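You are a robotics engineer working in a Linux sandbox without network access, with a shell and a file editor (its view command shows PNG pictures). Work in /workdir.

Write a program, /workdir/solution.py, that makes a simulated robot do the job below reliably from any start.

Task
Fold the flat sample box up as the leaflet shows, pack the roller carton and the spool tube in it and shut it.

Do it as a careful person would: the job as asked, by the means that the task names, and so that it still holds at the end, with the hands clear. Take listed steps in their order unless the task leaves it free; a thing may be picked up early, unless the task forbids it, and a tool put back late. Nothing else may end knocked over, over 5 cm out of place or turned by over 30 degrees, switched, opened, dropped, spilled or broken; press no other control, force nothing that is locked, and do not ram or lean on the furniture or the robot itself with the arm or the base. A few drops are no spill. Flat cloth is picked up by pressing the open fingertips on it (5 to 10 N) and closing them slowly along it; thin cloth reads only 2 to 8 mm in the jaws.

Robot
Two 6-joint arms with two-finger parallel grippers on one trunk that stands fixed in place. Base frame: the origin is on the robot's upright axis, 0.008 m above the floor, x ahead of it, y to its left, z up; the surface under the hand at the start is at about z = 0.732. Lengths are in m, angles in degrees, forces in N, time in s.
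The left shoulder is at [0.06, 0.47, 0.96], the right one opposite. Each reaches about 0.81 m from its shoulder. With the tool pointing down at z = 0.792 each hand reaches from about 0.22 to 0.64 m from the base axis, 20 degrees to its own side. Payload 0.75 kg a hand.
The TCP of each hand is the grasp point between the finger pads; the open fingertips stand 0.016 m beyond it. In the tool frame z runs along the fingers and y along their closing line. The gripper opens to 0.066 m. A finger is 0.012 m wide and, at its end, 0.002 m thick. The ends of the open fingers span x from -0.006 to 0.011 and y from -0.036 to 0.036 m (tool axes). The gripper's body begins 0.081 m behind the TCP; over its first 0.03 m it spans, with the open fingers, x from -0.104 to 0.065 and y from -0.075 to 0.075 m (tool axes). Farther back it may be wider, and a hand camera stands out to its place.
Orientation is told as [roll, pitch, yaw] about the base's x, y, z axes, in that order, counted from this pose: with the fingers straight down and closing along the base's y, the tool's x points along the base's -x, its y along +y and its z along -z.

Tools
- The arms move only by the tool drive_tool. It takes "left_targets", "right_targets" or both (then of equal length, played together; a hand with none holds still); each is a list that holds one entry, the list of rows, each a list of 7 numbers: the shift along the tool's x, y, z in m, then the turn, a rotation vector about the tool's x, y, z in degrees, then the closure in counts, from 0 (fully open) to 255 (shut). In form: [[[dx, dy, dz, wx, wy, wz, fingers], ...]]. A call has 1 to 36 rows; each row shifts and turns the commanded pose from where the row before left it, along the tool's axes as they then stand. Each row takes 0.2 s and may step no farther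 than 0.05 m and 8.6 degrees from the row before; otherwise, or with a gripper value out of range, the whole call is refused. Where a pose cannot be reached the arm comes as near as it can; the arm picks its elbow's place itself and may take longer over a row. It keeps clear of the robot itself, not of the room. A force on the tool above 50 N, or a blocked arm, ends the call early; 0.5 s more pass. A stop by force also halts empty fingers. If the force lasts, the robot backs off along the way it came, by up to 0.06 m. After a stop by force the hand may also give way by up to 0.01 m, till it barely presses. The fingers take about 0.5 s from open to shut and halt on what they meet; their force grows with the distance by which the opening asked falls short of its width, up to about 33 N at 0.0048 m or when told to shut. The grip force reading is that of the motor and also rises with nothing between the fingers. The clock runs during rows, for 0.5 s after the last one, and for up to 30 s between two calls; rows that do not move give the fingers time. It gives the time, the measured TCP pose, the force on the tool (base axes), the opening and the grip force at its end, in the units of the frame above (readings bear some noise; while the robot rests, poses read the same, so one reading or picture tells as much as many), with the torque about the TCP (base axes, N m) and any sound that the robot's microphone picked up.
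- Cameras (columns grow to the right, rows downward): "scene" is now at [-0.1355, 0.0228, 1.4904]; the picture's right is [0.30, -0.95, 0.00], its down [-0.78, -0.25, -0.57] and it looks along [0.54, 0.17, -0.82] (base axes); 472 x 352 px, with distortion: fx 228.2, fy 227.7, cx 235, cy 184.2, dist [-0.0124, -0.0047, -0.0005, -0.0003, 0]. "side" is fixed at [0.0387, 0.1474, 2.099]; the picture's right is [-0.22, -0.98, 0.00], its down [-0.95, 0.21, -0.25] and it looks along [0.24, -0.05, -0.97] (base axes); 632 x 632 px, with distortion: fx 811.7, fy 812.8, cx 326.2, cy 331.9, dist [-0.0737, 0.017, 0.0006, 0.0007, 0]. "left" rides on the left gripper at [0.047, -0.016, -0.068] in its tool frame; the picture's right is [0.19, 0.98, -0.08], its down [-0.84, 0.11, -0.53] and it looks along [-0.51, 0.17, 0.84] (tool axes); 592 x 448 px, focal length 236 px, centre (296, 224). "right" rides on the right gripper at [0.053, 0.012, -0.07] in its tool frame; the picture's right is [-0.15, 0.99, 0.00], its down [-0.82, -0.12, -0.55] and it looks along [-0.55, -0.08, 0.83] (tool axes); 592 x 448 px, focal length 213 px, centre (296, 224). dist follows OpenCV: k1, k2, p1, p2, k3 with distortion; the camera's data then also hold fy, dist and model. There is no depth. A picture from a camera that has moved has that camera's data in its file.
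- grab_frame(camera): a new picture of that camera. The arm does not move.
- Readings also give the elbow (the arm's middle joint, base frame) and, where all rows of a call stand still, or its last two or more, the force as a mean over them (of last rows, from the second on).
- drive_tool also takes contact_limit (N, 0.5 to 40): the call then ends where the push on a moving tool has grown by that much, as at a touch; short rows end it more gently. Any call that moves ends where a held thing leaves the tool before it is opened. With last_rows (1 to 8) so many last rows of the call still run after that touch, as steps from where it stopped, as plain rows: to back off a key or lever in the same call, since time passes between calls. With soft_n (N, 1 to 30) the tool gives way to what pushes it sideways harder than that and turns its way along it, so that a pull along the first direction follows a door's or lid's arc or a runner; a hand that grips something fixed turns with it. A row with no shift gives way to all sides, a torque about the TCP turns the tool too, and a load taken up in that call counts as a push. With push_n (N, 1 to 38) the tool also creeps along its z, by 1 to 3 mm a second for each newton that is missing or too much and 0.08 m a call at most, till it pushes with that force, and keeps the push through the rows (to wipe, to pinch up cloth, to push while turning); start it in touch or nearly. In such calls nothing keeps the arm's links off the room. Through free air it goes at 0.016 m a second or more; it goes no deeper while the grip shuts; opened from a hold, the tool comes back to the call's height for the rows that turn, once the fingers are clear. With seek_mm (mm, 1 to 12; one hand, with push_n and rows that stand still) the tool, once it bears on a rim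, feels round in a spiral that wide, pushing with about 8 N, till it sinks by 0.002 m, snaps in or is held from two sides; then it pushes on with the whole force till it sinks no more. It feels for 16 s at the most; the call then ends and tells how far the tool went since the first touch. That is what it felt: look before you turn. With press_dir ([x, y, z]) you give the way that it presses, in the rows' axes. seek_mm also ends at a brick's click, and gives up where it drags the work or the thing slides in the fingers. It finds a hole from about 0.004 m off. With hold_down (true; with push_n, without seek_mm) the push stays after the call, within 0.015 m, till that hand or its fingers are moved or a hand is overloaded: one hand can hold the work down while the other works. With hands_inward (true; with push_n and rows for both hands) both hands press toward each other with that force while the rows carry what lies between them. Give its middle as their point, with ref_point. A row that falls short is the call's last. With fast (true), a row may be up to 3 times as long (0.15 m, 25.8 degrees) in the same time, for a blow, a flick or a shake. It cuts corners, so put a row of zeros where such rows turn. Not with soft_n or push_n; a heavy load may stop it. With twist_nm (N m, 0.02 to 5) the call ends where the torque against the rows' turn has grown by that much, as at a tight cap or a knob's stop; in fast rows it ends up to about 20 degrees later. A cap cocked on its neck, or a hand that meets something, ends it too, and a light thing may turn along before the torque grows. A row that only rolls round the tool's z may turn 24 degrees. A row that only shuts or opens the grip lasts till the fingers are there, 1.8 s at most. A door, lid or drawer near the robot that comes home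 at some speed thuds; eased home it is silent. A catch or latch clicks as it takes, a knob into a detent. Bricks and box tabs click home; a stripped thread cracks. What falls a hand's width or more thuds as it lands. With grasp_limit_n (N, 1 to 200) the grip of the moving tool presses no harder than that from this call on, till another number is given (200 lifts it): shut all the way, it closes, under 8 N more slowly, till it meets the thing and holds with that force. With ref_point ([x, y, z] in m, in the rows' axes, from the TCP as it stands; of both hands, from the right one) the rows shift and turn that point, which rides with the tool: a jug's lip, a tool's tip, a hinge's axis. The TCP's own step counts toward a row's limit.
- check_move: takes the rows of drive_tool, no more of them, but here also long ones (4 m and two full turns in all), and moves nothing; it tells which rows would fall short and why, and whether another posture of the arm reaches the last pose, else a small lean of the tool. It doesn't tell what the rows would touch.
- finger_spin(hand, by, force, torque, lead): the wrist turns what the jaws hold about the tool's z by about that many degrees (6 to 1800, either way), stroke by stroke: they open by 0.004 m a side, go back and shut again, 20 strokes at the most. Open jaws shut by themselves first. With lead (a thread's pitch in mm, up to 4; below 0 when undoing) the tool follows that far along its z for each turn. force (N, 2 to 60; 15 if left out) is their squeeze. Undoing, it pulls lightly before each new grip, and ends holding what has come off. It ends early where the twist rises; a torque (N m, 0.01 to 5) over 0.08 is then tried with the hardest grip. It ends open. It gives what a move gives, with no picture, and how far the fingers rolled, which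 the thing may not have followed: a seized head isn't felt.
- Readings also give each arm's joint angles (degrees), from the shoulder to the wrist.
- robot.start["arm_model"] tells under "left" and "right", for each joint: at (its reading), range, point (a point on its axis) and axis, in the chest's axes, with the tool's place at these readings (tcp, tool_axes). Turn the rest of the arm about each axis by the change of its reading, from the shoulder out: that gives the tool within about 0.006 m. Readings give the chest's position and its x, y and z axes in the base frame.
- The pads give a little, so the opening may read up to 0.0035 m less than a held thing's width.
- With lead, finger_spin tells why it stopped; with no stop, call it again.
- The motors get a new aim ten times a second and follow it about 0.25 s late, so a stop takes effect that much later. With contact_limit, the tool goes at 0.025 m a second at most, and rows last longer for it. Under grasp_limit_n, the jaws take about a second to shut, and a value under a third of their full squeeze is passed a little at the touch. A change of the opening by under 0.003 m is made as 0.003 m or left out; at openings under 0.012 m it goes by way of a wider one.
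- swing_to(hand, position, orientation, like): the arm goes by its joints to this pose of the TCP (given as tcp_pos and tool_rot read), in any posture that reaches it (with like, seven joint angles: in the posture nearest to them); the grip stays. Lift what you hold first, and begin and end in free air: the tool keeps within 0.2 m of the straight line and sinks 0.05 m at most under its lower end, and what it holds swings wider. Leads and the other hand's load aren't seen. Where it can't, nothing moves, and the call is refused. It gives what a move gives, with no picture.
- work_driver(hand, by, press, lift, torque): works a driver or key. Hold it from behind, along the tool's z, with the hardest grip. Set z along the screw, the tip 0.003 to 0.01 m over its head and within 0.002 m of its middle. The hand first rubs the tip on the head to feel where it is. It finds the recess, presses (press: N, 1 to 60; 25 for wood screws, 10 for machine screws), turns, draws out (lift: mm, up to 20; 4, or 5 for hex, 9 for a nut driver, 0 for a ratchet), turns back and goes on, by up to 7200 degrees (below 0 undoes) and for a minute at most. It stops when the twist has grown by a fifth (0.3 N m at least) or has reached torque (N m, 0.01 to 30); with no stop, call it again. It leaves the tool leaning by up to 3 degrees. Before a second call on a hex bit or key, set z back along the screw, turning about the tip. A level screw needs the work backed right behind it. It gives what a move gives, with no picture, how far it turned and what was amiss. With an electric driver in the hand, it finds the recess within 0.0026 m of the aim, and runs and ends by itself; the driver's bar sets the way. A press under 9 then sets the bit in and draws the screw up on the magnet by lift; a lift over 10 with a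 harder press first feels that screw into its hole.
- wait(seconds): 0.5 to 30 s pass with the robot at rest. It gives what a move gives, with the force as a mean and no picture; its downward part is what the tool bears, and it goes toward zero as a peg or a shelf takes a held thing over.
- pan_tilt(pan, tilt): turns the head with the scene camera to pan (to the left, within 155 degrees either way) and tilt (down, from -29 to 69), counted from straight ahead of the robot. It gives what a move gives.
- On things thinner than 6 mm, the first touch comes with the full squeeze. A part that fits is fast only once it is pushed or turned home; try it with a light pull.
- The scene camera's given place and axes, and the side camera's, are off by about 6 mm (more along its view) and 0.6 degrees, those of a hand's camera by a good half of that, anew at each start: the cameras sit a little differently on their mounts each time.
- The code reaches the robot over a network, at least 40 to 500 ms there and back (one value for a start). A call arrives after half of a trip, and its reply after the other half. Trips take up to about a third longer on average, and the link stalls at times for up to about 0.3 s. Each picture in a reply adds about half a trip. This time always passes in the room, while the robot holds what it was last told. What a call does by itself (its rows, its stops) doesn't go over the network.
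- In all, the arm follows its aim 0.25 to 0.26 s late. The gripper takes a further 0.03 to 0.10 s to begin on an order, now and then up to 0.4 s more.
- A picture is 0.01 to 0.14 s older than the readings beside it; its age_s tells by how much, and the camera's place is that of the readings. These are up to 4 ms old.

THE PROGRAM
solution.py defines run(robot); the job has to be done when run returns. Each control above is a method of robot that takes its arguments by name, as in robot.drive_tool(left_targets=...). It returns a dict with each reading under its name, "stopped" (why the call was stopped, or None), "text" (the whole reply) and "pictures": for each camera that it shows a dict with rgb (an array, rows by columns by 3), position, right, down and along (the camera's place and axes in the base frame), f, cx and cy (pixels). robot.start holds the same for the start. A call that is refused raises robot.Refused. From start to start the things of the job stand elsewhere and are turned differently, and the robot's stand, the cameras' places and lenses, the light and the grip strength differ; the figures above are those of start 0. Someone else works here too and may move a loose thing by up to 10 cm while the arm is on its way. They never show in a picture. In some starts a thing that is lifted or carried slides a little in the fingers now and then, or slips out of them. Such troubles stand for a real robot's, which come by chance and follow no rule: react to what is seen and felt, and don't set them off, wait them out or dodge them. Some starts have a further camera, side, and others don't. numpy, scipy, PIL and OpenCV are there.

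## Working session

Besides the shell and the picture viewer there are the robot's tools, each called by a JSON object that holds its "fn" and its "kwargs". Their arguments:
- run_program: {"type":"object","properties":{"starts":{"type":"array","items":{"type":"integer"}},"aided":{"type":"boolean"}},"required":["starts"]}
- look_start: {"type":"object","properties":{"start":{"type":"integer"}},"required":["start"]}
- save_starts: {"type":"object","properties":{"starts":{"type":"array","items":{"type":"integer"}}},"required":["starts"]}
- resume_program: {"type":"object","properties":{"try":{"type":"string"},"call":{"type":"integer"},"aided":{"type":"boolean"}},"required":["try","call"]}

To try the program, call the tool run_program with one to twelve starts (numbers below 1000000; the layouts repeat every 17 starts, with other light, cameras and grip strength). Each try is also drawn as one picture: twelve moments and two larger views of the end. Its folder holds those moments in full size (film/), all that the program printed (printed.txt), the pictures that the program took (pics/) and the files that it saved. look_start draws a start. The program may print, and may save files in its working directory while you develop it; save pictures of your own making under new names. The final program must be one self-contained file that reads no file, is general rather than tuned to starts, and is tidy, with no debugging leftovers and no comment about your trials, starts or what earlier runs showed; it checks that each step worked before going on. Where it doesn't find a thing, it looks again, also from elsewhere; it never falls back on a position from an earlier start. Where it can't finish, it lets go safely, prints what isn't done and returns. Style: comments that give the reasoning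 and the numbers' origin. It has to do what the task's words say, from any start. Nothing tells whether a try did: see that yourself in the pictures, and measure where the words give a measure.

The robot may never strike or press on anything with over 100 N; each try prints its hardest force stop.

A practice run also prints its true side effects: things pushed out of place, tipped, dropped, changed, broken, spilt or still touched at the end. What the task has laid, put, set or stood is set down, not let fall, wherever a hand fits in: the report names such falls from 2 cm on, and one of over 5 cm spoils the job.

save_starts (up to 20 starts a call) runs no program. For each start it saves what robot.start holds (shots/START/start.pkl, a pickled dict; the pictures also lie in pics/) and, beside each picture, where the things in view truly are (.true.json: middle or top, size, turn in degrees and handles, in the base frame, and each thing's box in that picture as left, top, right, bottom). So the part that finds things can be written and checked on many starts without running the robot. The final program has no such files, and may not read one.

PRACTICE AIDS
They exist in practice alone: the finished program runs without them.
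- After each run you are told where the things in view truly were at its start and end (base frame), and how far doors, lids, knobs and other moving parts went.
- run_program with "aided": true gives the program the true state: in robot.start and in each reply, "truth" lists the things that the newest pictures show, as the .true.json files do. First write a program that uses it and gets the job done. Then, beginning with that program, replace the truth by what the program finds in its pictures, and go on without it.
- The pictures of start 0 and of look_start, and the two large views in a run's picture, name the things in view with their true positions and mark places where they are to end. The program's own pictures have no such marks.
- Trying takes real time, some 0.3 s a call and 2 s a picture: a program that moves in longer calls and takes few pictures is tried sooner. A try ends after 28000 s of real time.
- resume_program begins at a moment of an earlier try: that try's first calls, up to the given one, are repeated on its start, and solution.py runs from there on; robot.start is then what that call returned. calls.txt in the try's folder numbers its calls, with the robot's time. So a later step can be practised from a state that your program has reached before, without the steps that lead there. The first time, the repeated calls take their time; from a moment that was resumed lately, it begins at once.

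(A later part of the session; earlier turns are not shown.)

```bash
cd /workdir && cat src/a_geom.py src/c_motion.py
```

```text
import contextlib
import functools
import itertools
import math
import re

import cv2
import numpy as np
from scipy.ndimage import map_coordinates
from scipy.spatial import ConvexHull
from scipy.spatial.transform import Rotation

MM = 0.001
DEG = math.pi / 180
EX, EY, EZ = np.eye(3)
HANDS = ("left", "right")


# ---------------------------------------------------------------- rotations

def unit(v):
    v = np.asarray(v, float)
    return v / np.linalg.norm(v, axis=-1, keepdims=True)


def rot(v):
    return cv2.Rodrigues(np.asarray(v, float))[0]


def rotvec(R):
    return Rotation.from_matrix(R).as_rotvec()


def rx(a):
    return rot([a, 0, 0])


def ry(a):
    return rot([0, a, 0])


def rz(a):
    return rot([0, 0, a])


def aimed(along, closing):
    """Tool axes from the way that the fingers point and the way that they close."""
    x = unit(np.cross(closing, along))
    return np.column_stack([x, np.cross(unit(along), x), unit(along)])


def wrap(a):
    return (a + math.pi) % (2 * math.pi) - math.pi


# ---------------------------------------------------------------- the robot

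# Link lengths and shoulders are those of robot.start["arm_model"].
UPPER_ARM, FOREARM, WRIST_TO_TCP = 0.3059, 0.3, 0.1997
TIP = 0.016                  # the fingertips' distance beyond the TCP
SHOULDER = {"left": np.array([0.06, 0.47, 0.96]), "right": np.array([0.06, -0.47, 0.96])}
DOWN = np.diag([-1.0, 1.0, -1.0])


def forward(hand, q):
    """Fingertip position, tool axes, joint axes and points on them. The joints are waist,
    upper arm from upright, elbow from straight, forearm roll, wrist bend and tool roll."""
    waist = rz(q[0])
    fore = waist @ ry(q[1] + q[2])
    shoulder = SHOULDER[hand]
    elbow = shoulder + UPPER_ARM * (waist @ ry(q[1]))[:, 2]
    wrist = elbow + FOREARM * fore[:, 2]
    rolled = fore @ rz(q[3])
    R = rolled @ ry(q[4]) @ rz(q[5])
    axes = np.array([EZ, waist[:, 1], waist[:, 1], fore[:, 2], rolled[:, 1], R[:, 2]])
    points = np.array([shoulder, shoulder, elbow, wrist, wrist, wrist])
    return wrist + (WRIST_TO_TCP + TIP) * R[:, 2], R, axes, points


def inverse(hand, tip, R):
    """The elbow-up joints for a fingertip pose; out of reach, the arm is stretched."""
    w = tip - (WRIST_TO_TCP + TIP) * R[:, 2] - SHOULDER[hand]
    d = min(np.linalg.norm(w), UPPER_ARM + FOREARM - 1e-6)
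    waist = math.atan2(w[1], w[0])
    lean = math.atan2(math.hypot(w[0], w[1]), w[2])
    upper = lean - math.acos((UPPER_ARM ** 2 + d * d - FOREARM ** 2) / (2 * UPPER_ARM * d))
    fore = lean + math.acos((FOREARM ** 2 + d * d - UPPER_ARM ** 2) / (2 * FOREARM * d))
    M = (rz(waist) @ ry(fore)).T @ R
    return np.array([waist, upper, fore - upper, math.atan2(M[1, 2], M[0, 2]),
                     math.acos(np.clip(M[2, 2], -1, 1)), math.atan2(M[2, 1], -M[2, 0])])


def jacobian(hand, q):
    tip, _, axes, points = forward(hand, q)
    return np.vstack([np.cross(axes, tip - points).T, axes.T])


def weight_torques(hand, q):
    """Each joint's load from the arm's own weight, about 1 at a usual reach. The masses (kg)
    are those of a light arm; only their pattern matters, as the give is fitted."""
    _, R, axes, points = forward(hand, q)
    shoulder, elbow, wrist = points[1:4]
    masses = [(0.8, 0.3 * shoulder + 0.7 * elbow, 2), (0.75, (elbow + wrist) / 2, 3),
              (0.9, wrist + 0.095 * R[:, 2] - 0.011 * R[:, 0], 6)]
    torques = np.zeros(6)
    for mass, middle, joints in masses:
        torques[:joints] += 9.81 * mass * np.cross(middle - points, axes)[:joints, 2]
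    return torques / [1, 6, 3, 1, 1, 0.2]


def solid(corners):
    """A convex body as its half spaces."""
    return np.unique(ConvexHull(corners).equations.round(6), axis=0)


def brick(x, y, z):
    return np.array([[a, b, c] for a in x for b in y for c in z]) * MM


def finger_end(side, opening):
    """The corners of a finger's last 30 mm, fitted to its outline in the hands' own cameras."""
    corners = np.vstack([brick((-1.8, 8.6), (0, side * 1.3), (0,)),
                         brick((-10.3, 15), (side * 2.2, side * 13.9), (-30,))])
    return corners + [0, side * opening / 2, 0]


def hand_parts(opening):
    """Corners of the hand's convex parts, from the fingertips in tool axes, as measured in
    pictures of one hand taken by the other: two tapered fingers and their roots, the rail, the
    housing on -x, the camera bracket on +x, and the wrist."""
    parts = []
    for side in (1, -1):
        place = np.array([0, side * opening / 2, 0])
        knee = brick((-17, 23), (side * 3.5, side * 21), (-50,)) + place
        root = brick((-24, 30), (side * 5, side * 24), (-58, -92)) + place
        parts += [np.vstack([finger_end(side, opening), knee]), np.vstack([knee, root])]
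    return parts + [brick((-27, 30), (-76, 76), (-92, -127)),
                    brick((-105, -25), (-23, 23), (-105, -155)),
                    brick((25, 66), (-12, 12), (-92, -112)),
                    brick((-30, 30), (-36, 36), (-125, -240))]


# ---------------------------------------------------------------- the blank

CARD = 0.003


def both(half):
    return half + [(-x, y) for x, y in half[::-1]]


def cut_blank():
    """The panels: parent, a point of the crease, the way out from it, and the outline, in mm
    from the middle of the bottom. Measured on stacked pictures of the flat blank. The rolled
    front wall lies toward +y, the lid toward -y; "+" and "-" name the two sides along x."""
    panels = {
        "bottom": (None, (0, 0), (0, 0), both([(86.5, -74.1), (86.5, 74.1)])),
        "front": ("bottom", (0, 74.1), (0, 1),
                  both([(86.5, 74.1), (88, 80), (88, 122.4), (84, 122.4)])),
        "top": ("front", (0, 122.4), (0, 1), both([(84, 122.4), (83.6, 129)])),
        "inner": ("top", (0, 129), (0, 1), both([(83.6, 129), (80.7, 175.3), (65, 175.3),
                                                 (63, 178.3), (32, 178.3), (30, 175.3)])),
        "back": ("bottom", (0, -74.1), (0, -1),
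                 both([(81.7, -122.4), (86.5, -122.4), (86.5, -74.1)])),
        "lid": ("back", (0, -122.4), (0, -1), both([(76.5, -260.3), (81.7, -260.3), (81.7, -253.3),
                                                    (81.7, -129.5), (81.7, -122.4)])),
        "flap": ("lid", (0, -260.3), (0, -1), both([(65, -300), (76.5, -260.3)])),
    }
    for s, tag in ((1, "+"), (-1, "-")):
        def side(outline):
            return [(s * x, y) for x, y in outline][::s]
        panels["side" + tag] = ("bottom", (s * 86.5, 0), (s, 0), side(
            [(86.5, -71), (133, -71), (134.7, -71), (134.7, 71), (133, 71), (86.5, 71)]))
        panels["front ear" + tag] = ("side" + tag, (s * 111.5, 71), (0, 1), side(
            [(90, 71), (133, 71), (133, 111), (123, 131), (90, 131)]))
        panels["back ear" + tag] = ("side" + tag, (s * 111.5, -71), (0, -1), side(
            [(90, -126.3), (123, -126.3), (133, -107), (133, -71), (90, -71)]))
        panels["wing" + tag] = ("lid", (s * 81.7, -191.3), (s, 0), side(
            [(81.7, -253.3), (122, -239), (122, -173.5), (114, -159), (106, -147), (98, -138),
             (90, -131.5), (81.7, -129.5)]))
    return {name: (parent, np.array([*at, 0]) * MM, np.array([*out, 0.0]), np.array(outline) * MM)
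            for name, (parent, at, out, outline) in panels.items()}


PANELS = cut_blank()
NAMES = list(PANELS)
CREASES = NAMES[1:]
SLOTS = [np.array([(x, 65.3), (x, 70), (x + 37, 70), (x + 37, 65.3)]) * MM for x in (-66, 29)]


def hangs_on(panel, crease):
    while panel is not None and panel != crease:
        panel = PANELS[panel][0]
    return panel is not None


HANGS = np.array([[hangs_on(p, c) for c in CREASES] for p in NAMES])


def folded(angles, origin=np.zeros(3), axes=np.eye(3)):
    """For each panel, (R, t) that takes a point of the flat blank to its place at these
    crease angles (radians, by name)."""
    frames = {"bottom": (axes, origin)}
    for name in CREASES:
        parent, at, out, _ = PANELS[name]
        R, t = frames[parent]
        turn = rot(np.array([out[1], -out[0], 0]) * angles.get(name, 0.0))
        frames[name] = (R @ turn, t + R @ (at - turn @ at))
    return frames


def panel_map():
    """The flat blank as a picture of panel numbers, 2 px a mm, with the origin at (300, 640)."""
    picture = np.full((1040, 600), 255, np.uint8)
    shapes = [(i, PANELS[n][3]) for i, n in enumerate(NAMES)] + [(255, slot) for slot in SLOTS]
    for number, outline in shapes:
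        cv2.fillPoly(picture, [np.round(outline * 2000 + [300, 640]).astype(np.int32)], number)
    return picture


PANEL_MAP = panel_map()


def panel_at(x, y):
    column = np.clip(np.nan_to_num(x) * 2000 + 300.5, 0, 599).astype(int)
    row = np.clip(np.nan_to_num(y) * 2000 + 640.5, 0, 1039).astype(int)
    return PANEL_MAP[row, column]


def edge_samples():
    """Points every 3 mm along all outlines: place, outward normal, panel, and the number of
    the crease that they lie on (-1 on a cut edge)."""
    rows = []
    shapes = [(i, PANELS[n][3]) for i, n in enumerate(NAMES) if i] + [(0, s) for s in SLOTS]
    for number, outline in shapes:
        for a, b in zip(outline, np.roll(outline, -1, 0)):
            count = int(np.linalg.norm(b - a) / (3 * MM) + 0.4)
            along = unit(b - a)
            out = np.array([along[1], -along[0]])
            for k in range(count):
                p = a + (b - a) * (k + 0.5) / count
                other = int(panel_at(*(p + 1.0 * MM * out)))
                crease = -1 if other in (255, number) else max(other, number) - 1
                rows.append([*p, 0, *out, 0, number, crease])
    rows = np.array(rows)
    return rows[:, :3], rows[:, 3:6], rows[:, 6].astype(int), rows[:, 7].astype(int)


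EDGE_POINT, EDGE_NORMAL, EDGE_PANEL, EDGE_CREASE = edge_samples()


# ---------------------------------------------------------------- moving

OPEN, SHUT = 0.066, 0.0
HARD = 200               # the grip limit that lifts the limit


class Stuck(Exception):
    """A step that cannot be done, or that has failed."""


class Cramped(Stuck):
    """A move for which there is no room."""


class Pose:
    """Where a hand's fingertips are to be, their opening (None: as before), and the force in N
    with which they are to bear on what they touch."""

    def __init__(self, tip, axes, opening=None, push=(0, 0, 0)):
        self.tip, self.axes = np.array(tip, float), axes
        self.opening, self.push = opening, np.array(push, float)

    def but(self, shift=(0, 0, 0), opening=None, push=(0, 0, 0)):
        return Pose(self.tip + shift, self.axes, self.opening if opening is None else opening, push)

    def back(self, distance):
        return self.but(-distance * self.axes[:, 2])

    def toward(self, other, share):
        return Pose(self.tip + share * (other.tip - self.tip),
                    self.axes @ rot(share * rotvec(self.axes.T @ other.axes)),
                    self.opening + share * (other.opening - self.opening),
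                    self.push + share * (other.push - self.push))


def on_panel(frame, point, axes, opening, finger=0):
    """The pose that puts the middle of one finger's end (+1 or -1; 0: midway between the two)
    at a point of a panel. Point (mm) and tool axes are given as on the flat blank."""
    R, t = frame
    middle = np.array([3.4 * MM, finger * opening / 2, 0])
    return Pose(t + R @ (np.array(point) * MM - axes @ middle), R @ axes, opening)


class Arm:
    """Turns wanted joint angles into commands. A joint with friction stays behind its command
    by a fixed angle, on the side that it came from, so the command is given that much lead."""

    # From readings against commands: the droop and the friction both grow with a joint's load.
    DROOP = np.array([0, 0.87, 0.35, 0.3, 0.3, 0]) * DEG
    LAG = np.array([0.06, 0, 0, 0.1, 0.22, 0.12]) * DEG
    LAG_BY_LOAD = np.array([0, 0.55, 0.35, 0, 0, 0]) * DEG
    STIFFNESS = np.array([130, 450, 400, 40, 100, 20.0])          # N m a radian, from pressing

    def __init__(self, hand, q, pose):
        self.hand, self.aim = hand, pose
        self.restart(q)

    def restart(self, q):
        """A stop makes the measured pose the command, from which the arm then sinks a little."""
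        self.wanted, self.lost = q, True
        self.way = np.clip(3 * weight_torques(self.hand, q), -1, 1) * (self.DROOP > 0)
        self.command = q + self.lead(q)

    def lead(self, q):
        load = weight_torques(self.hand, q)
        return (self.LAG + self.LAG_BY_LOAD * abs(load)) * self.way - self.DROOP * load

    def row(self, q, pose):
        """The drive row that leads to these joint readings."""
        self.way = np.clip(self.way + wrap(q - self.wanted) / (0.1 * DEG), -1, 1)
        p0, R0 = forward(self.hand, self.command)[:2]
        self.aim, self.wanted = pose, q
        self.command = q + self.lead(q) + jacobian(self.hand, q)[:3].T @ pose.push / self.STIFFNESS
        p1, R1 = forward(self.hand, self.command)[:2]
        shift, turn = (p1 - TIP * R1[:, 2]) - (p0 - TIP * R0[:, 2]), rotvec(R0.T @ R1)
        # What a row cannot hold is left to the next one.
        excess = max(np.linalg.norm(shift) / 0.049, np.linalg.norm(turn) / (8.5 * DEG))
        if excess > 1:
            shift, turn = shift / excess, turn / excess
            self.command = inverse(self.hand, p0 + shift + TIP * R0 @ (rot(turn)[:, 2] - EZ), R0 @ rot(turn))
        counts = round(255 * (1 - min(max(pose.opening / OPEN, 0), 1)))
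        return [*map(float, shift @ R0), *map(float, turn / DEG), counts]


class Rig:
    """The robot together with the estimate: moves in true coordinates and takes pictures."""

    def __init__(self, robot):
        self.robot, self.sounds, self.force = robot, [], {}
        self.est = Estimate(robot.start)
        self.arms = {h: Arm(h, self.est.joints[h], Pose(*self.est.hand_pose(h), OPEN)) for h in HANDS}

    def call(self, tool, **arguments):
        reply = getattr(self.robot, tool)(**arguments)
        if "left_tcp_pos" in reply:
            self.sounds.append(reply.get("heard") or "")
            self.force = {hand: np.array(reply.get(hand + "_mean force", reply[hand + "_force"])) for hand in HANDS}
            self.est.take_readings(reply)
        return reply

    def aim(self, hand):
        return self.arms[hand].aim

    def tip(self, hand):
        return self.est.hand_pose(hand)[0]

    def swing(self, hand, pose):
        """Goes by the joints, which also makes the commanded pose known exactly."""
        arm = self.arms[hand]
        q = self.est.joints_for(hand, pose.tip, pose.axes)
        tip, R = forward(hand, q)[:2]
        s = 1 if hand == "right" else -1
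        like = np.array([s * q[0], q[1], 0, q[2], s * q[3], q[4], s * q[5]]) / DEG + [0, -11.3, 0, 11.3, 0, 0, 0]
        self.call("swing_to", hand=hand, position=(tip - TIP * R[:, 2]).tolist(), like=like.tolist(),
                  orientation=Rotation.from_matrix(R @ DOWN).as_euler("xyz", degrees=True).tolist())
        arm.way = np.sign(wrap(q - arm.wanted))
        arm.aim, arm.wanted, arm.command = pose.but(opening=arm.aim.opening), q, q
        arm.lost = False

    def move(self, speed=0.1, rest=0, **paths):
        """Leads each named hand through its poses (one, or a list), the hands in step, at this
        speed in m/s; then rests for so many rows."""
        options = {k: paths.pop(k) for k in list(paths) if k not in HANDS}
        paths = {h: p if isinstance(p, list) else [p] for h, p in paths.items()}
        steps = {h: [] for h in paths}
        now = {h: self.aim(h) for h in paths}
        for k in range(max(map(len, paths.values()))):
            goal = {h: p[min(k, len(p) - 1)] for h, p in paths.items()}
            goal = {h: Pose(g.tip, g.axes, now[h].opening if g.opening is None else g.opening, g.push)
                    for h, g in goal.items()}
            count = math.ceil(max(max(np.linalg.norm(goal[h].tip - now[h].tip) / (0.2 * speed),
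                                      np.linalg.norm(rotvec(now[h].axes.T @ goal[h].axes))
                                      / min(5.5 * DEG, speed * 2), 0.5) for h in paths))
            for h in paths:
                if now[h].opening == SHUT < goal[h].opening:
                    now[h] = now[h].but(opening=self.est.opening[h], push=now[h].push)
                steps[h] += [now[h].toward(goal[h], (i + 1) / count) for i in range(count)]
            now = goal
        self.drive({h: s + s[-1:] * rest for h, s in steps.items()}, **options)

    def drive(self, steps, go_on=6, **options):
        """Plays the steps. The robot also stops when card that both fingers touched gives way,
        or when a load keeps the hand 3 degrees off its row; that is gone on from so many times."""
        while any(steps.values()):
            rows = {h + "_targets": [[self.arms[h].row(self.est.joints_for(h, p.tip, p.axes), p) for p in s[:36]]]
                    for h, s in steps.items()}
            reply, done = self.call("drive_tool", **rows, **options), 36
            stopped = reply["stopped"] or next((text for key, text in reply.items() if "out of reach" in key), None)
            if stopped:
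                for hand in HANDS:
                    self.arms[hand].restart(self.est.joints[hand])
                row, go_on = re.search(r"row (\d+).*(held thing|short by 0.0 m)", stopped), go_on - 1
                if not row or go_on < 0:
                    for hand in steps:
                        self.arms[hand].aim = Pose(*self.est.hand_pose(hand), self.aim(hand).opening)
                    raise Stuck(stopped)
                count, done = max(map(len, steps.values())), max(int(row[1]) - 2, 0)
                steps = {h: steps.get(h, [self.aim(h)] * count) for h in HANDS}
            steps = {h: s[done:] for h, s in steps.items()}

    def picture(self, camera):
        pic = Picture(camera, self.call("grab_frame", camera=camera)["pictures"][camera])
        self.est.attach(pic)
        return pic
```

```bash
cd /workdir && cat src/b_vision.py
```

```text
# ---------------------------------------------------------------- pictures

class Picture:
    """One camera picture with its lens. The pose is the given one until it is corrected."""

    def __init__(self, camera, data):
        self.camera = camera
        self.rgb = cv2.GaussianBlur(data["rgb"].astype(np.float32), (0, 0), 0.8)
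        self.size = np.array(self.rgb.shape[1::-1])
        self.focal = np.array([data["f"], data.get("fy", data["f"])])
        self.centre = np.array([data["cx"], data["cy"]]) - 0.5
        self.dist = np.array(data.get("dist", np.zeros(5)), float)
        u, _, v = np.linalg.svd(np.array([data["right"], data["down"], data["along"]]).T)
        self.given = (np.array(data["position"], float), u @ v)
        self.eye, self.axes = self.given
        red, blue = self.rgb[..., 0], self.rgb[..., 2]
        self.warmth = (red - blue) / (red + blue + 12)     # hardly changed by shade
        self.light = np.log(self.rgb.sum(-1) + 20)

    def project(self, points):
        d = (points - self.eye) @ self.axes
        xy = d[..., :2] / np.maximum(d[..., 2:], 1e-3)
        if self.dist.any():
            k1, k2, p1, p2, k3 = self.dist
            x, y = xy[..., 0], xy[..., 1]
            r2 = np.minimum(x * x + y * y, 3.0)
            k = 1 + r2 * (k1 + r2 * (k2 + r2 * k3))
            xy = np.stack([x * k + 2 * p1 * x * y + p2 * (r2 + 2 * x * x),
                           y * k + p1 * (r2 + 2 * y * y) + 2 * p2 * x * y], -1)
        return xy * self.focal + self.centre

    def shows(self, points, margin=2):
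        uv = self.project(points)
        ahead = (points - self.eye) @ self.axes[:, 2] > 0.015
        return ahead & (uv > margin).all(-1) & (uv < self.size - 1 - margin).all(-1)

    def rays(self, uv):
        lens = np.array([[self.focal[0], 0, self.centre[0]], [0, self.focal[1], self.centre[1]], [0, 0, 1]])
        xy = cv2.undistortPoints(uv[:, None].astype(float), lens, self.dist)[:, 0]
        return np.c_[xy, np.ones(len(xy))] @ self.axes.T


def sample(image, uv):
    return map_coordinates(image, [uv[..., 1], uv[..., 0]], order=1, mode="nearest")


def card_hits(frames, eye, rays):
    """For each panel and ray, the multiple of the ray at which it meets the panel (or inf)."""
    hits = np.full((len(NAMES), len(rays)), np.inf)
    for number, name in enumerate(NAMES):
        R, t = frames[name]
        o, d = (eye - t) @ R, rays @ R
        k = -o[2] / np.where(abs(d[:, 2]) < 1e-9, 1e-9, d[:, 2])
        meets = (k > 0) & (panel_at(o[0] + k * d[:, 0], o[1] + k * d[:, 1]) == number)
        hits[number, meets] = k[meets]
    return hits


def solid_hits(solids, eye, rays):
    """The multiple of each ray at which it first enters one of the (planes, margin) solids."""
    first = np.full(len(rays), np.inf)
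    for planes, margin in solids:
        gap = planes[:, :3] @ eye + planes[:, 3] - margin
        if gap.max() < 0:
            continue                   # a camera's own bracket
        rate = rays @ planes[:, :3].T
        k = -gap / np.where(abs(rate) < 1e-12, 1e-12, rate)
        enter = np.where(rate < 0, k, 0).max(1)
        leave = np.where(rate >= 0, k, np.inf).min(1)
        first = np.where(enter < leave, np.minimum(first, enter), first)
    return first


DECK = solid(brick((-300, 170), (-600, 600), (790, 833)))     # seen in the head camera


# ---------------------------------------------------------------- the estimate

class Estimate:
    """One Kalman filter over all that the pictures can tell: the arms' errors, the cameras'
    mounts, the box's pose and its crease angles. The blank itself is the calibration target."""

    def __init__(self, start):
        # Spreads follow the robot's description: some degrees in the wrist, some mm in the rest.
        arm = np.r_[np.array([1, 1, 1, 2.5, 2.5, 2.5, 0.5, 0.7, 1.2, 1.2, 0.7]) * DEG,
                    [6 * MM] * 3, [0.5 * DEG] * 2]
        blocks = {"box": [0.02, 0.02, 0.012, 1e-4, 1e-4, 5 * DEG], "creases": [1e-4] * len(CREASES)}
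        for hand in HANDS:
            blocks[hand + " arm"] = arm
            blocks[hand + " rest"] = self.REST
            blocks[hand] = [3 * MM, 3 * MM, 7 * MM] + [0.4 * DEG] * 3
        for camera in ("scene", "side"):
            blocks[camera] = [6 * MM, 6 * MM, 12 * MM] + [0.7 * DEG] * 3
        ends = np.cumsum([len(b) for b in blocks.values()])
        self.at = {k: np.arange(e - len(b), e) for (k, b), e in zip(blocks.items(), ends)}
        self.at.update({c: self.at["creases"][i] for i, c in enumerate(CREASES)}, place=self.at["box"][[0, 1, 5]])
        self.x = np.zeros(ends[-1])
        self.x[self.at["box"][:3]] = 0.4, 0, 0.74      # somewhere ahead, at about the bench's told height
        self.P = np.diag(np.concatenate(list(blocks.values())) ** 2)
        self.card_warmth = {}
        self.joints, self.opening, self.mount = {}, {}, {}
        self.take_readings(start)
        for hand in HANDS:
            tip, R = forward(hand, self.joints[hand])[:2]
            eye, axes = Picture(hand, start["pictures"][hand]).given
            self.mount[hand] = ((eye - tip) @ R, R.T @ axes)

    # What the fitted arm model leaves unexplained at any one pose.
    REST = np.array([1.0 * MM] * 3 + [0.25 * DEG] * 3)

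    def take_readings(self, reply):
        for hand in HANDS:
            R = Rotation.from_euler("xyz", reply[hand + "_tool_rot"], degrees=True).as_matrix() @ DOWN
            self.move_arm(hand, inverse(hand, reply[hand + "_tcp_pos"] + TIP * R[:, 2], R))
            self.opening[hand] = reply[hand + "_gripper_width"]

    def move_arm(self, hand, q):
        """The unexplained rest belongs to a posture, so it fades as the joints turn."""
        keep = math.exp(-np.linalg.norm(wrap(q - self.joints.get(hand, q))) / (60 * DEG))
        i = self.at[hand + " rest"]
        self.x[i] *= keep
        self.P[i] *= keep
        self.P[:, i] *= keep
        self.P[i, i] += (1 - keep ** 2) * self.REST ** 2
        self.joints[hand] = q

    def hand_pose(self, hand, q=None, slopes=False):
        """Where the fingertips truly are at these joint readings."""
        q = self.joints[hand] if q is None else q
        a, rest = self.x[self.at[hand + " arm"]], self.x[self.at[hand + " rest"]]
        load = weight_torques(hand, q)
        true = q + a[:6] + np.r_[0, a[6:11]] * load
        tip, R = forward(hand, true)[:2]
        lean, arm = rot([a[14], a[15], 0]), tip - SHOULDER[hand]
        pose = (SHOULDER[hand] + lean @ arm + a[11:14] + rest[:3], rot(rest[3:]) @ lean @ R)
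        if not slopes:
            return pose
        J, A = jacobian(hand, true), np.zeros((6, len(self.x)))
        A[:, self.at[hand + " arm"]] = np.c_[J, (J * load)[:, 1:], np.eye(6)[:, :3],
                                             np.r_[np.cross(EX, arm), EX], np.r_[np.cross(EY, arm), EY]]
        A[:, self.at[hand + " rest"]] = np.eye(6)
        return (*pose, A)

    def joints_for(self, hand, tip, R, rounds=3):
        """The joint readings at which the fingertips truly have this pose."""
        aim, axes = np.array(tip, float), R
        for _ in range(rounds):
            p, Q = self.hand_pose(hand, inverse(hand, aim, axes))
            aim, axes = aim + np.clip(tip - p, -0.03, 0.03), R @ Q.T @ axes
        return inverse(hand, aim, axes)

    def place_camera(self, pic):
        """Corrects the picture's pose; returns that pose's slopes by the state."""
        A = np.zeros((6, len(self.x)))
        eye, axes = pic.given
        if pic.camera in HANDS:
            tip, R, A = self.hand_pose(pic.camera, slopes=True)
            offset, turn = self.mount[pic.camera]
            eye, axes = tip + R @ offset, R @ turn
            A[:3] += np.cross(A[3:].T, eye - tip).T
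        i = self.at[pic.camera]
        pic.eye, pic.axes = eye + axes @ self.x[i[:3]], axes @ rot(self.x[i[3:]])
        A[:3, i[:3]] = A[3:, i[3:]] = axes
        return A

    def box_pose(self):
        b = self.x[self.at["box"]]
        return b[:3], rot([b[3], b[4], 0]) @ rz(b[5])

    def angles(self):
        return dict(zip(CREASES, self.x[self.at["creases"]]))

    def angle(self, crease):
        return self.x[self.at[crease]] / DEG

    def doubt(self, crease):
        return math.sqrt(self.P[self.at[crease], self.at[crease]]) / DEG

    def frames(self):
        return folded(self.angles(), *self.box_pose())

    def reset(self, i, value, spread):
        self.x[i] = value
        self.P[i] = 0
        self.P[:, i] = 0
        self.P[i, i] = np.square(spread)

    def expect(self, crease, degrees, spread):
        self.reset(self.at[crease], degrees * DEG, spread * DEG)

    def loosen_box(self):
        """Any touch may have shifted the box a little, and creases creep once they are bent."""
        i, creases = self.at["place"], self.at["creases"]
        self.P[i, i] += np.square([2.5 * MM, 2.5 * MM, 1.2 * DEG])
        floor = np.where(self.x[creases] > 4 * DEG, 2.5 * DEG, 0.8 * DEG) ** 2
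        self.P[creases, creases] = np.maximum(self.P[creases, creases], floor)

    def robot_solids(self, camera):
        solids = [(DECK, 0.01)]
        for hand in HANDS:
            tip, R = self.hand_pose(hand)
            margin = 1.5 * MM if hand == camera else 6 * MM
            solids += [(solid(tip + part @ R.T), margin) for part in hand_parts(self.opening[hand])]
            points = forward(hand, self.joints[hand])[3]
            cube = brick(*[(-40, 40)] * 3)
            solids += [(solid(np.vstack([points[k] + cube, points[k + 1] + cube])), 0) for k in (1, 2)]
        return solids

    def outline(self, pic, frames, which):
        """The chosen edge samples as this camera sees them: place, way along and way out.
        Where the cut face is turned to the camera, the outline is the card's far rim."""
        R = np.array([frames[n][0] for n in NAMES])[EDGE_PANEL[which]]
        t = np.array([frames[n][1] for n in NAMES])[EDGE_PANEL[which]]
        p = t + np.einsum("nij,nj->ni", R, EDGE_POINT[which])
        out, face = np.einsum("nij,nj->ni", R, EDGE_NORMAL[which]), R[:, :, 2]
        view = pic.eye - p
        rim = -np.sign((view * face).sum(1) * (view * out).sum(1))
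        p = p + rim[:, None] * face * CARD / 2
        along = np.cross(face, out)
        across = unit(np.cross(along, pic.eye - p) + 1e-12)
        across *= np.where((across * out).sum(1) < 0, -1, 1)[:, None]
        return p, along, across

    def visible_edges(self, pic, frames, solids, which):
        """Those of the edge samples that are in plain view, and whether card lies behind them."""
        bend = np.array([frames[c][0][:, 2] @ frames[PANELS[c][0]][0][:, 2] for c in CREASES] + [0])
        which = which[bend[EDGE_CREASE[which]] < math.cos(35 * DEG)]
        p, _, across = self.outline(pic, frames, which)
        rays = p - pic.eye
        far = np.linalg.norm(rays, axis=1)
        beside = across * (3 * far / pic.focal[0])[:, None]
        seen = pic.shows(p, 4)
        for shift in (-beside, beside):
            hits = card_hits(frames, pic.eye, rays + shift)
            hits[EDGE_PANEL[which], np.arange(len(which))] = np.inf
            seen &= hits.min(0) > 1 - (5 * MM + 6 * far / pic.focal[0]) / far
            seen &= solid_hits(solids, pic.eye, rays + shift) > 1
        on_card = np.isfinite(hits.min(0))
        return which[seen], on_card[seen]

    def card_mask(self, pic):
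        """1 on card, 0 elsewhere. The bench is 0.19 to 0.38 less warm than the card under any
        light, the black hands and the white leaflet lie between, the yellow carton far above."""
        card = self.card_warmth.get(pic.camera)
        low, high = (0.085, 0.5) if card is None else (card - 0.12, card + 0.22)
        return np.clip(np.minimum(pic.warmth - low, high - pic.warmth) / 0.06 + 0.5, 0, 1)

    def edge_strength(self, pic, mask, uv, normal, steps, on_card):
        """How much like the expected edge the picture is, at these steps along each normal."""
        at = uv[:, None] + steps[None, :, None] * normal[:, None]

        def across(image, pixels):
            return sample(image, at - pixels * normal[:, None]), sample(image, at + pixels * normal[:, None])
        inside, outside = across(mask, 2.0)
        warm = np.subtract(*across(pic.rgb[..., 0] - 0.8 * pic.rgb[..., 2], 1.0))
        shade = np.subtract(*across(pic.light, 1.0))
        free = inside * (1 - 0.8 * outside) * np.maximum(warm, 0) / 25
        return np.where(on_card[:, None], inside * outside * abs(shade) / 0.1, free)

    def fit(self, pic):
        """Draws the model's edges onto those of the picture. The measurements are trusted more
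        from round to round, and each is sought only as far off as the estimate is unsure."""
        x0, information = self.x.copy(), np.linalg.inv(self.P)
        P, mask = self.P, self.card_mask(pic)
        for turn, slack in enumerate((40, 20, 10, 5, 2, 0, 0)):
            A = self.place_camera(pic)
            frames = self.frames()
            if turn in (0, 2, 4):
                which, on_card = self.visible_edges(pic, frames, self.robot_solids(pic.camera),
                                                    np.arange(len(EDGE_PANEL)))
                if len(which) < 10:
                    self.x = x0
                    return 0.0, 0
            p, along, across = self.outline(pic, frames, which)
            uv = pic.project(p)
            slope = np.stack([(pic.project(p + 1e-5 * e) - uv) / 1e-5 for e in np.eye(3)], -1)
            normal = unit(np.einsum("nij,nj->ni", slope, along)[:, ::-1] * [1, -1] + 1e-9)
            normal *= np.sign(np.einsum("ni,nij,nj->n", normal, slope, across))[:, None]
            g = np.einsum("ni,nij->nj", normal, slope)
            J = -np.c_[g, np.cross(p - pic.eye, g)] @ A
            J[:, self.at["box"]] = np.c_[g, np.cross(p - frames["bottom"][1], g)]
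            for k, crease in enumerate(CREASES):
                (R, t), (_, at, out, _) = frames[crease], PANELS[crease]
                J[:, self.at[crease]] = (np.cross(p - t - R @ at, g) @ R @ np.cross(out, EZ)
                                         * HANGS[EDGE_PANEL[which], k])
            own = np.hypot(0.5, 0.4 * MM * np.linalg.norm(g, axis=1)) * np.where(on_card, 1.6, 1)
            unsure = np.minimum(np.sqrt(((J @ P) * J).sum(1) + 4 * own ** 2), 25)
            steps = np.arange(-1, 1.001, 1 / 50) * max(2.5 * unsure.max(), 8)
            strength = self.edge_strength(pic, mask, uv, normal, steps, on_card)
            peak = (strength >= np.roll(strength, 1, 1)) & (strength > np.roll(strength, -1, 1))
            score = np.minimum(strength, 1) * peak * np.exp(-0.5 * (steps / (1.5 * unsure[:, None])) ** 2)
            best = score[:, 1:-1].argmax(1) + 1
            a, b, c = (strength[np.arange(len(best)), best + k] for k in (-1, 0, 1))
            miss = steps[best] + (steps[1] - steps[0]) * np.clip(
                0.5 * (a - c) / np.minimum(a - 2 * b + c, -1e-6), -1, 1)
            found = (b > 0.35) & (abs(miss) < 3 * unsure)
            trust = found * np.minimum(b, 1) / ((2.5 * own) ** 2 + slack ** 2)
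            change = np.zeros(len(x0))
            for shrink in (1, 0.6, 0.35):
                scale = np.maximum(shrink * unsure, 1.5 * own)
                w = trust / (1 + ((miss - J @ change) / scale) ** 2) ** 2
                P = np.linalg.inv(information + (J.T * w) @ J)
                change = P @ (J.T @ (w * miss) + information @ (x0 - self.x))
            self.x = self.x + change
        agree = found & (abs(miss - J @ change) < 3 * own)
        self.P = (P + P.T) / 2
        self.place_camera(pic)
        self.agreed = (which, agree, on_card)
        free = agree & ~on_card
        if free.sum() > 40 and pic.camera not in self.card_warmth:
            self.card_warmth[pic.camera] = float(np.median(sample(pic.warmth, (uv - 4 * normal)[free])))
        return free.sum() / max((~on_card).sum(), 1), (~on_card).sum()

    def fit_fingers(self, pic):
        """The open fingers' outline in their own camera tells how that sits on its bracket."""
        i = self.at[pic.camera]
        offset, turn = self.mount[pic.camera]
        share = np.linspace(0.12, 0.88, 8)[:, None]
        ends = [finger_end(side, self.opening[pic.camera]) for side in (1, -1)]
        rims = [(e[a] + share * (e[b] - e[a]), e[b] - e[a], e.mean(0))
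                for e in ends for a, b in ((0, 2), (0, 4), (3, 7))]
        p, along, middle = (np.vstack([np.broadcast_to(r[k], (8, 3)) for r in rims]) for k in range(3))

        def seen(m, points):
            pic.eye, pic.axes = offset + turn @ m[:3], turn @ rot(m[3:])
            return pic.project(points)
        uv = seen(self.x[i], p)
        normal = unit((seen(self.x[i], p + 0.01 * along) - uv)[:, ::-1] * [1, -1])
        normal *= np.sign(((uv - seen(self.x[i], middle)) * normal).sum(1))[:, None]
        red = np.log(pic.rgb[..., 0] + 10)

        def step_up(at, n):
            return sample(red, at + 1.5 * n) - sample(red, at - 1.5 * n)
        # The bracket may be 10 mm off, which is many pixels this near: search before fitting.
        tries = np.random.default_rng(0).multivariate_normal(self.x[i], 1.5 * self.P[np.ix_(i, i)], 3000)
        m = max(tries, key=lambda m: np.clip(step_up(seen(m, p), 2 * normal), 0, 0.5).sum())
        for reach in (6, 3, 2):
            uv, steps = seen(m, p), np.arange(-reach, reach, 0.1)
            rise = step_up(uv[:, None] + steps[:, None] * normal[:, None], normal[:, None])
            rise *= sample(pic.rgb[..., 0], uv[:, None] + steps[:, None] * normal[:, None]) + 10
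            miss = steps[rise.argmax(1)]
            w = (rise.max(1) > 25) / (1 + (2 * miss / reach) ** 2) ** 2 / 1.5 ** 2
            J = np.zeros((len(p), len(self.x)))
            J[:, i] = np.array([((seen(m + 1e-5 * e, p) - uv) * normal).sum(1) / 1e-5 for e in np.eye(6)]).T
            P = np.linalg.inv(np.linalg.inv(self.P) + (J.T * w) @ J)
            x = self.x + P @ J.T @ (w * (miss + J[:, i] @ (m - self.x[i])))
            m = x[i]
        good = ((rise.max(1) > 25) & (abs(miss) < 1.2)).reshape(2, -1).mean(1).min() > 0.6
        if good:
            self.x, self.P = x, (P + P.T) / 2
        self.place_camera(pic)
        return good

    def attach(self, pic):
        """A hand's picture carries that arm's newest reading in its camera's place."""
        if pic.camera in HANDS:
            offset, turn = self.mount[pic.camera]
            R = pic.given[1] @ turn.T
            self.move_arm(pic.camera, inverse(pic.camera, pic.given[0] - R @ offset, R))
        self.place_camera(pic)
```

```bash
cd /workdir && cat src/d_plan.py && cat src/e_look.py | head -150
```

```text
# ---------------------------------------------------------------- keeping clear

def other(hand):
    return HANDS[hand == "left"]


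def wires(corners, step=0.02):
    """Points along all edges of a convex body and across its faces."""
    pairs = {tuple(sorted(p)) for s in ConvexHull(corners).simplices for p in itertools.combinations(s, 2)}
    lines = [np.linspace(corners[a], corners[b], 2 + int(np.linalg.norm(corners[a] - corners[b]) / step))
             for a, b in pairs]
    return np.unique(np.vstack(lines).round(5), axis=0)


@functools.lru_cache(None)
def hand_shape(opening_mm):
    """The parts' planes, where each part's planes begin, and points on the hand above its tips."""
    parts = hand_parts(opening_mm * MM)
    planes = [solid(p) for p in parts]
    points = np.vstack([wires(p, 0.03) for p in parts])
    return np.vstack(planes), np.cumsum([0] + [len(p) for p in planes[:-1]]), points[points[:, 2] < -0.01]


def hand_points(pose):
    return pose.tip + hand_shape(4 * round(pose.opening / (4 * MM)))[2] @ pose.axes.T


def from_hand(pose, points):
    """How far these points are from each part of the hand; the first four are the fingers."""
    planes, firsts, _ = hand_shape(4 * round(pose.opening / (4 * MM)))
    return np.maximum.reduceat(planes[:, :3] @ ((points - pose.tip) @ pose.axes).T + planes[:, 3:], firsts)


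def from_solid(planes, points):
    return (points @ planes[:, :3].T + planes[:, 3]).max(1)


def card_samples():
    x, y = np.mgrid[-130:131:13, -295:176:13].reshape(2, -1) * MM
    panel = np.r_[panel_at(x, y), EDGE_PANEL[::3]]
    points = np.r_[np.c_[x, y, 0 * x], EDGE_POINT[::3]]
    return {name: points[panel == i] for i, name in enumerate(NAMES)}


CARD_POINTS = card_samples()
CARD_PANEL = np.repeat(range(len(NAMES)), [len(CARD_POINTS[name]) for name in NAMES])


def card_points(frames):
    return np.vstack([CARD_POINTS[name] @ frames[name][0].T + frames[name][1] for name in NAMES])


# Out of the other hand's way and of the head camera's view of the bench.
PARKED = {"left": Pose([0.28, 0.46, 0.98], DOWN, OPEN), "right": Pose([0.2, -0.3, 0.98], rz(30 * DEG) @ DOWN, OPEN)}


class Planner(Rig):
    """Chooses among ways of doing a step the one with the most room all round."""

    def __init__(self, robot):
        super().__init__(robot)
        self.obstacles, self.busy = {}, "left"

    def place(self):
        """The box's x, y and yaw."""
        return self.est.x[self.est.at["place"]]

    def bench(self):
        return self.est.box_pose()[0][2] - CARD / 2

    def margins(self, hand, pose, frames, touched, partners):
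        """The room left at a pose, in mm or degrees, the cheap checks first."""
        q = self.est.joints_for(hand, pose.tip, pose.axes, 1)
        wrist = pose.tip - (WRIST_TO_TCP + TIP) * pose.axes[:, 2]
        beyond = np.linalg.norm(wrist - SHOULDER[hand]) - UPPER_ARM - FOREARM
        yield "reach", 2 * (81 - q[1] / DEG) if beyond < 0 else -beyond / MM - 10
        # A nearly straight wrist would need fast rolls of the forearm.
        yield "wrist", min(172 - abs(q[3]) / DEG, 172 - abs(q[5]) / DEG, q[4] / DEG - 10, 124 - q[4] / DEG)
        points = hand_points(pose)
        forearm = np.linspace(wrist, forward(hand, q)[3][2], 7)
        yield "bench", 2 * (points[:, 2].min() - self.bench()) / MM
        # The robot halts of itself 20 mm short of its own body.
        yield "deck", 2 * (min(from_solid(DECK, points).min(), from_solid(DECK, forearm).min() - 0.04) / MM - 20)
        for name, planes in self.obstacles.items():
            if name not in touched:
                yield name, min(from_solid(planes, points).min(), from_solid(planes, forearm).min() - 0.045) / MM
        for partner in partners:
            its_forearm = np.linspace(*forward(other(hand), inverse(other(hand), partner.tip, partner.axes))[3][2:4], 7)
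            yield "other hand", min(from_hand(partner, points).min(), from_hand(pose, hand_points(partner)).min(),
                                    from_hand(partner, forearm).min() - 0.04,
                                    from_hand(pose, its_forearm).min() - 0.04) / MM - 15
        gaps = from_hand(pose, card_points(frames))
        gaps[:4, np.isin(CARD_PANEL, [i for i, name in enumerate(NAMES) if name in touched])] = np.inf
        yield "card", 2 * (gaps.min() - CARD / 2) / MM

    def risk(self, hand, path, touched=(), partners=(), limit=np.inf):
        """Of a path of (pose, frames): 1 where a margin is used up, 0.1 where 18 are left."""
        joints = np.array([inverse(hand, pose.tip, pose.axes) for pose, _ in path])
        if len(path) > 1 and abs(np.diff(joints, axis=0)).max() > 100 * DEG:
            return np.inf
        worst = {}
        for pose, frames in path[-1:] + path[:-1]:
            for name, margin in self.margins(hand, pose, frames, touched, partners):
                worst[name] = max(worst.get(name, 0), math.exp(min(-margin / 8, 20)))
                if sum(worst.values()) > limit:
                    return np.inf
        return sum(worst.values())

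    def safest(self, options, path_of, touched, partners, dislike, limit):
        """The option, a tuple that begins with the hand, whose path runs the least risk; and that risk."""
        best = None
        dislike = dislike or (lambda *option: 0)
        for option in sorted(options, key=lambda o: dislike(*o)):
            extra = dislike(*option)
            if extra >= limit:
                break
            cost = extra + self.risk(option[0], path_of(*option), touched, partners, limit - extra)
            if cost < limit:
                best, limit = option, cost
        return best, limit

    def choose(self, what, options, path_of, touched=(), partners=(), dislike=None, limit=2.5):
        best, _ = self.safest(options, path_of, touched, partners, dislike, limit)
        if best is None:
            raise Cramped("there is no room to " + what)
        return best

    def travel(self, hand, goal, touched=()):
        """Through free air by the joints, over what is in the way or round it."""
        if np.linalg.norm(self.tip(hand) - self.aim(hand).tip) > 0.015:
            self.arms[hand].aim, self.arms[hand].lost = Pose(*self.est.hand_pose(hand), self.aim(hand).opening), True
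        if self.arms[hand].lost:
            self.swing(hand, self.aim(hand).but(0.02 * EZ))
        start, frames = self.aim(hand).but(), self.est.frames()
        goal = goal.but(opening=start.opening if goal.opening is None else goal.opening)

        def way(up, back, fineness):
            stops = [start] + [p.but(up * EZ + back * unit((SHOULDER[hand] - p.tip) * [0.3, 1, 0]))
                               for p in (start, goal) if up or back] + [goal]
            joints = [self.est.joints_for(hand, p.tip, p.axes) for p in stops]
            poses = []
            for a, b, qa, qb in zip(stops, stops[1:], joints, joints[1:]):
                speeds = np.array([jacobian(hand, q) @ (qb - qa) for q in np.linspace(qa, qb, 4)])
                count = 1 + int(fineness * max(np.linalg.norm(speeds[:, :3], axis=1).max() / 0.035,
                                               np.linalg.norm(speeds[:, 3:], axis=1).max() / (6.5 * DEG),
                                               abs(qb - qa).max() / (12 * DEG)))
                poses += [Pose(*self.est.hand_pose(hand, qa + k * (qb - qa)), a.toward(b, k).opening)
                          for k in np.arange(1, count + 1) / count]
            return poses
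        _, up, back = self.choose(
            "move the " + hand + " hand", itertools.product([hand], (0, 0.04, 0.09, 0.15), (0, 0.08, 0.16)),
            lambda _, up, back: [(p, frames) for p in way(up, back, 0.7)], touched, [self.aim(other(hand))],
            lambda _, up, back: 0.5 * (up + back), 6)
        self.drive({hand: way(up, back, 1) + [goal] * 2})

    def park(self, hand):
        if self.aim(hand).push.any():
            self.withdraw(hand, 0.07)
        if np.linalg.norm(self.aim(hand).tip - PARKED[hand].tip) > 0.01:
            self.travel(hand, PARKED[hand])

    def take_turn(self, hand):
        self.park(other(hand))
        self.busy = hand

    def withdraw(self, hand, distance=0.05, opening=None):
        """Opens the fingers, if an opening is given, and draws them back along themselves."""
        pose = self.aim(hand).but(opening=opening)
        self.move(0.06, grasp_limit_n=HARD, **{hand: [pose] * 3 + [pose.back(distance)]})


# ---------------------------------------------------------------- finding things

ITEMS = {"spool tube": np.array([120, 24, 22]) * MM, "roller carton": np.array([90, 46, 20]) * MM}
# The leaflet is an A3 sheet that leans back on an easel: its corners from the middle of its foot.
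LEAFLET = np.array([[0, -210, 0], [0, 210, 0], [135, 210, 265], [135, -210, 265]]) * MM


def placed(points, place, height):
    """Points of a thing that stands at place = (x, y, yaw)."""
    return points @ rz(place[2]).T + [place[0], place[1], height]


def item_corners(name):
    return brick((-500, 500), (-500, 500), (0, 1000)) * ITEMS[name]


def rim(corners, count, width):
    """Pairs of points to the inside and the outside of a rectangle's edges."""
    share = (np.arange(count)[:, None] + 0.5) / count
    edges = [(a + share * (b - a), unit(corners.mean(0) - (a + b) / 2)) for a, b in zip(corners, np.roll(corners, -1, 0))]
    return [np.vstack([p + side * width * inward for p, inward in edges]) for side in (1, -1)]


def clearance(zone, points):
    """How far the nearest of each set of points stays outside the hull of the zone's points."""
    edges = ConvexHull(zone[:, :2]).equations
    return (points[..., :2] @ edges[:, :2].T + edges[:, 2]).max(-1).min(-1)


def climb(score, x, steps, halvings):
    """Compass search for the highest score."""
    x, best = np.array(x, float), score(x)
    for k in range(halvings):
        for _ in range(12):
            before = best
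            for step in np.diag(steps) / 2 ** k:
                for trial in (x + step, x - step):
                    if (value := score(trial)) > best:
                        x, best = trial, value
                        break
            if best == before:
                break
    return x, best


class View:
    """The rays of a picture that the robot does not hide, on a grid of every so many pixels."""

    def __init__(self, pic, solids, step):
        self.pic, self.step = pic, step
        grid = np.stack(np.meshgrid(*(np.arange(0, n, step) for n in pic.size)), -1)
        rays = pic.rays(grid.reshape(-1, 2))
        self.free = np.isinf(solid_hits(solids, pic.eye, rays)).reshape(grid.shape[:2])
        self.uv, self.rays = grid[self.free], rays[self.free.ravel()]

    def of(self, image):
        return image[self.uv[:, 1], self.uv[:, 0]]

    def at(self, image, points):
        """The image's values where these points are seen, nan where the robot hides them."""
        u, v = np.moveaxis(np.clip(self.pic.project(points) + 0.5, 0, self.pic.size - 1).astype(int), -1, 0)
        return np.where(self.free[v // self.step, u // self.step], image[v, u], np.nan)

    def on_level(self, height):
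        return self.pic.eye + self.rays * ((height - self.pic.eye[2]) / np.minimum(self.rays[:, 2:], -1e-6))

    def find_outline(self, image, outline, height, turns):
        """The place within the arms' reach at which an outline is highest in this image against
        its surroundings, and that contrast (1 at most). outline(width) gives the point pairs."""
        def contrast(xy, turn, pairs):
            inner, outer = (self.at(image, placed(p, (0, 0, turn), height) + np.c_[xy, 0 * xy[:, 0]][:, None]) for p in pairs)
            return np.nan_to_num(np.clip(inner - outer, -1, 1), nan=0.3).mean(1)
        grid, wide = np.mgrid[0.18:0.85:0.016, -0.5:0.6:0.016].reshape(2, -1).T, outline(0.014)
        coarse = [contrast(grid, turn * DEG, wide) for turn in turns]
        found = []
        for k in np.argsort([-c.max() for c in coarse])[:4]:
            place = [*grid[coarse[k].argmax()], turns[k] * DEG]
            fine = [np.vstack(p) for p in zip(*map(outline, (0.003, 0.006, 0.012)))]
            found.append(climb(lambda p: contrast(np.array([p[:2]]), p[2], fine)[0], place, [0.008, 0.008, 4 * DEG], 4))
        return max(found, key=lambda f: f[1])


def card_outline(est, pic, width):
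    """Point pairs across the box's outline as it is now folded, from the middle of its bottom."""
    frames = est.frames()
    which, on_card = est.visible_edges(pic, frames, [], np.arange(0, len(EDGE_PANEL), 7))
    p, _, across = est.outline(pic, frames, which[~on_card])
    axes, middle = frames["bottom"]
    return [(p + side * width * across - middle) @ axes for side in (-1, 1)]


def bench_outline(view, blank, beside_blank, height):
    """The edges of what is in view of the bench's top, found by the colour beside the blank."""
    pic = view.pic
    uv = pic.project(beside_blank[solid_hits([(DECK, 0.01)], pic.eye, beside_blank - pic.eye) > 1])
    warmth, light = (np.median(sample(image, uv)) for image in (pic.warmth, pic.light))
    like = (abs(cv2.blur(pic.warmth, (3, 3)) - warmth) < 0.05) & (abs(pic.light - light) < 0.4)
    cells = np.mgrid[0.1:1:0.01, -0.7:0.7:0.01, height:height:1j][..., 0].transpose(1, 2, 0)
    top = cv2.morphologyEx(np.uint8(view.at(like, cells) == 1), cv2.MORPH_OPEN, np.ones((4, 4)))
    top[clearance(blank, cells[:, :, None]) < 0] = 1
    # The items and the arms cut the top into patches with gaps of less than 0.1 m.
    patches = cv2.connectedComponents(cv2.dilate(top, np.ones((9, 9))))[1] * top
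    points = cells[patches == np.bincount(patches[top > 0]).argmax(), :2]
    # Where it runs into the deck's shadow, it is taken to go on under the deck.
    return ConvexHull(np.r_[points, points[abs(points[:, 0] - 0.25) < 0.025] - [0.08, 0]]).equations


class Surveyor(Planner):
    """Keeps track of where the box, the two items, the leaflet and the bench are."""

    def __init__(self, robot):
        super().__init__(robot)
        self.items, self.bench_edges = {}, None

    def off_bench(self, points):
        return (points[..., :2] @ self.bench_edges[:, :2].T + self.bench_edges[:, 2]).max(-1)

    def view(self, camera):
        pic = self.picture(camera)
        return View(pic, self.est.robot_solids(camera), 4 if camera in HANDS else 2)

    def put_item(self, name, place):
        middle, axes = self.est.box_pose()
        height = self.bench() + CARD * (panel_at(*((place[:2] - middle[:2]) @ axes[:2, :2])) == 0)
        self.items[name] = (place, height)
        self.obstacles[name] = solid(placed(item_corners(name), place, height))

    def find_item(self, name, view):
        """Lays the item's silhouette on its colour and its white label. Tells whether it fits."""
        pic, height = view.pic, self.bench()
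        ground = view.on_level(height + 0.01)
        on_card = np.isfinite(card_hits(self.est.frames(), pic.eye, view.rays).min(0))
        on_bench = (self.off_bench(ground) < -0.015) & np.isinf(solid_hits([(self.obstacles["leaflet"], 0.01)], pic.eye, view.rays))
        if (on_bench & ~on_card).sum() < 50:
            return False
        warmth, light = view.of(pic.warmth), view.of(pic.light)
        red, yellow = -np.diff(np.log(view.of(pic.rgb) + 4)).T
        warmth, light, yellow, red = (v - np.median(v[on_bench & ~on_card]) for v in (warmth, light, yellow, red))
        card = [np.median(v[on_card]) if on_card.sum() > 50 else usual
                for v, usual in ((warmth, 0.27), (yellow, 0.36), (red, 0.24))]
        # The head camera's few pixels on an item are blurred with their surroundings.
        blue_by, yellow_by, white_by = (0.13, 0.25, 0.3) if pic.camera in HANDS else (0.07, 0.11, 0.15)
        yellow -= 2.5 * np.maximum(red - card[2] - 0.06, 0)        # card in its own shade is yellower, but also redder
        colours = {"spool tube": warmth < -blue_by, "roller carton": yellow > card[1] + yellow_by}
        label = (light > white_by) & (warmth < card[0] - 0.08)
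        votes = np.select([colours[name], sum(colours.values()) > 0, label | (warmth > 0.15) & ~on_card], [1, -0.7, 0.6], -0.7)
        votes[~on_bench & (warmth > 0.1)] = 0                  # there is a yellow stripe on the floor
        seeds = ground[colours[name] & on_bench, :2]
```

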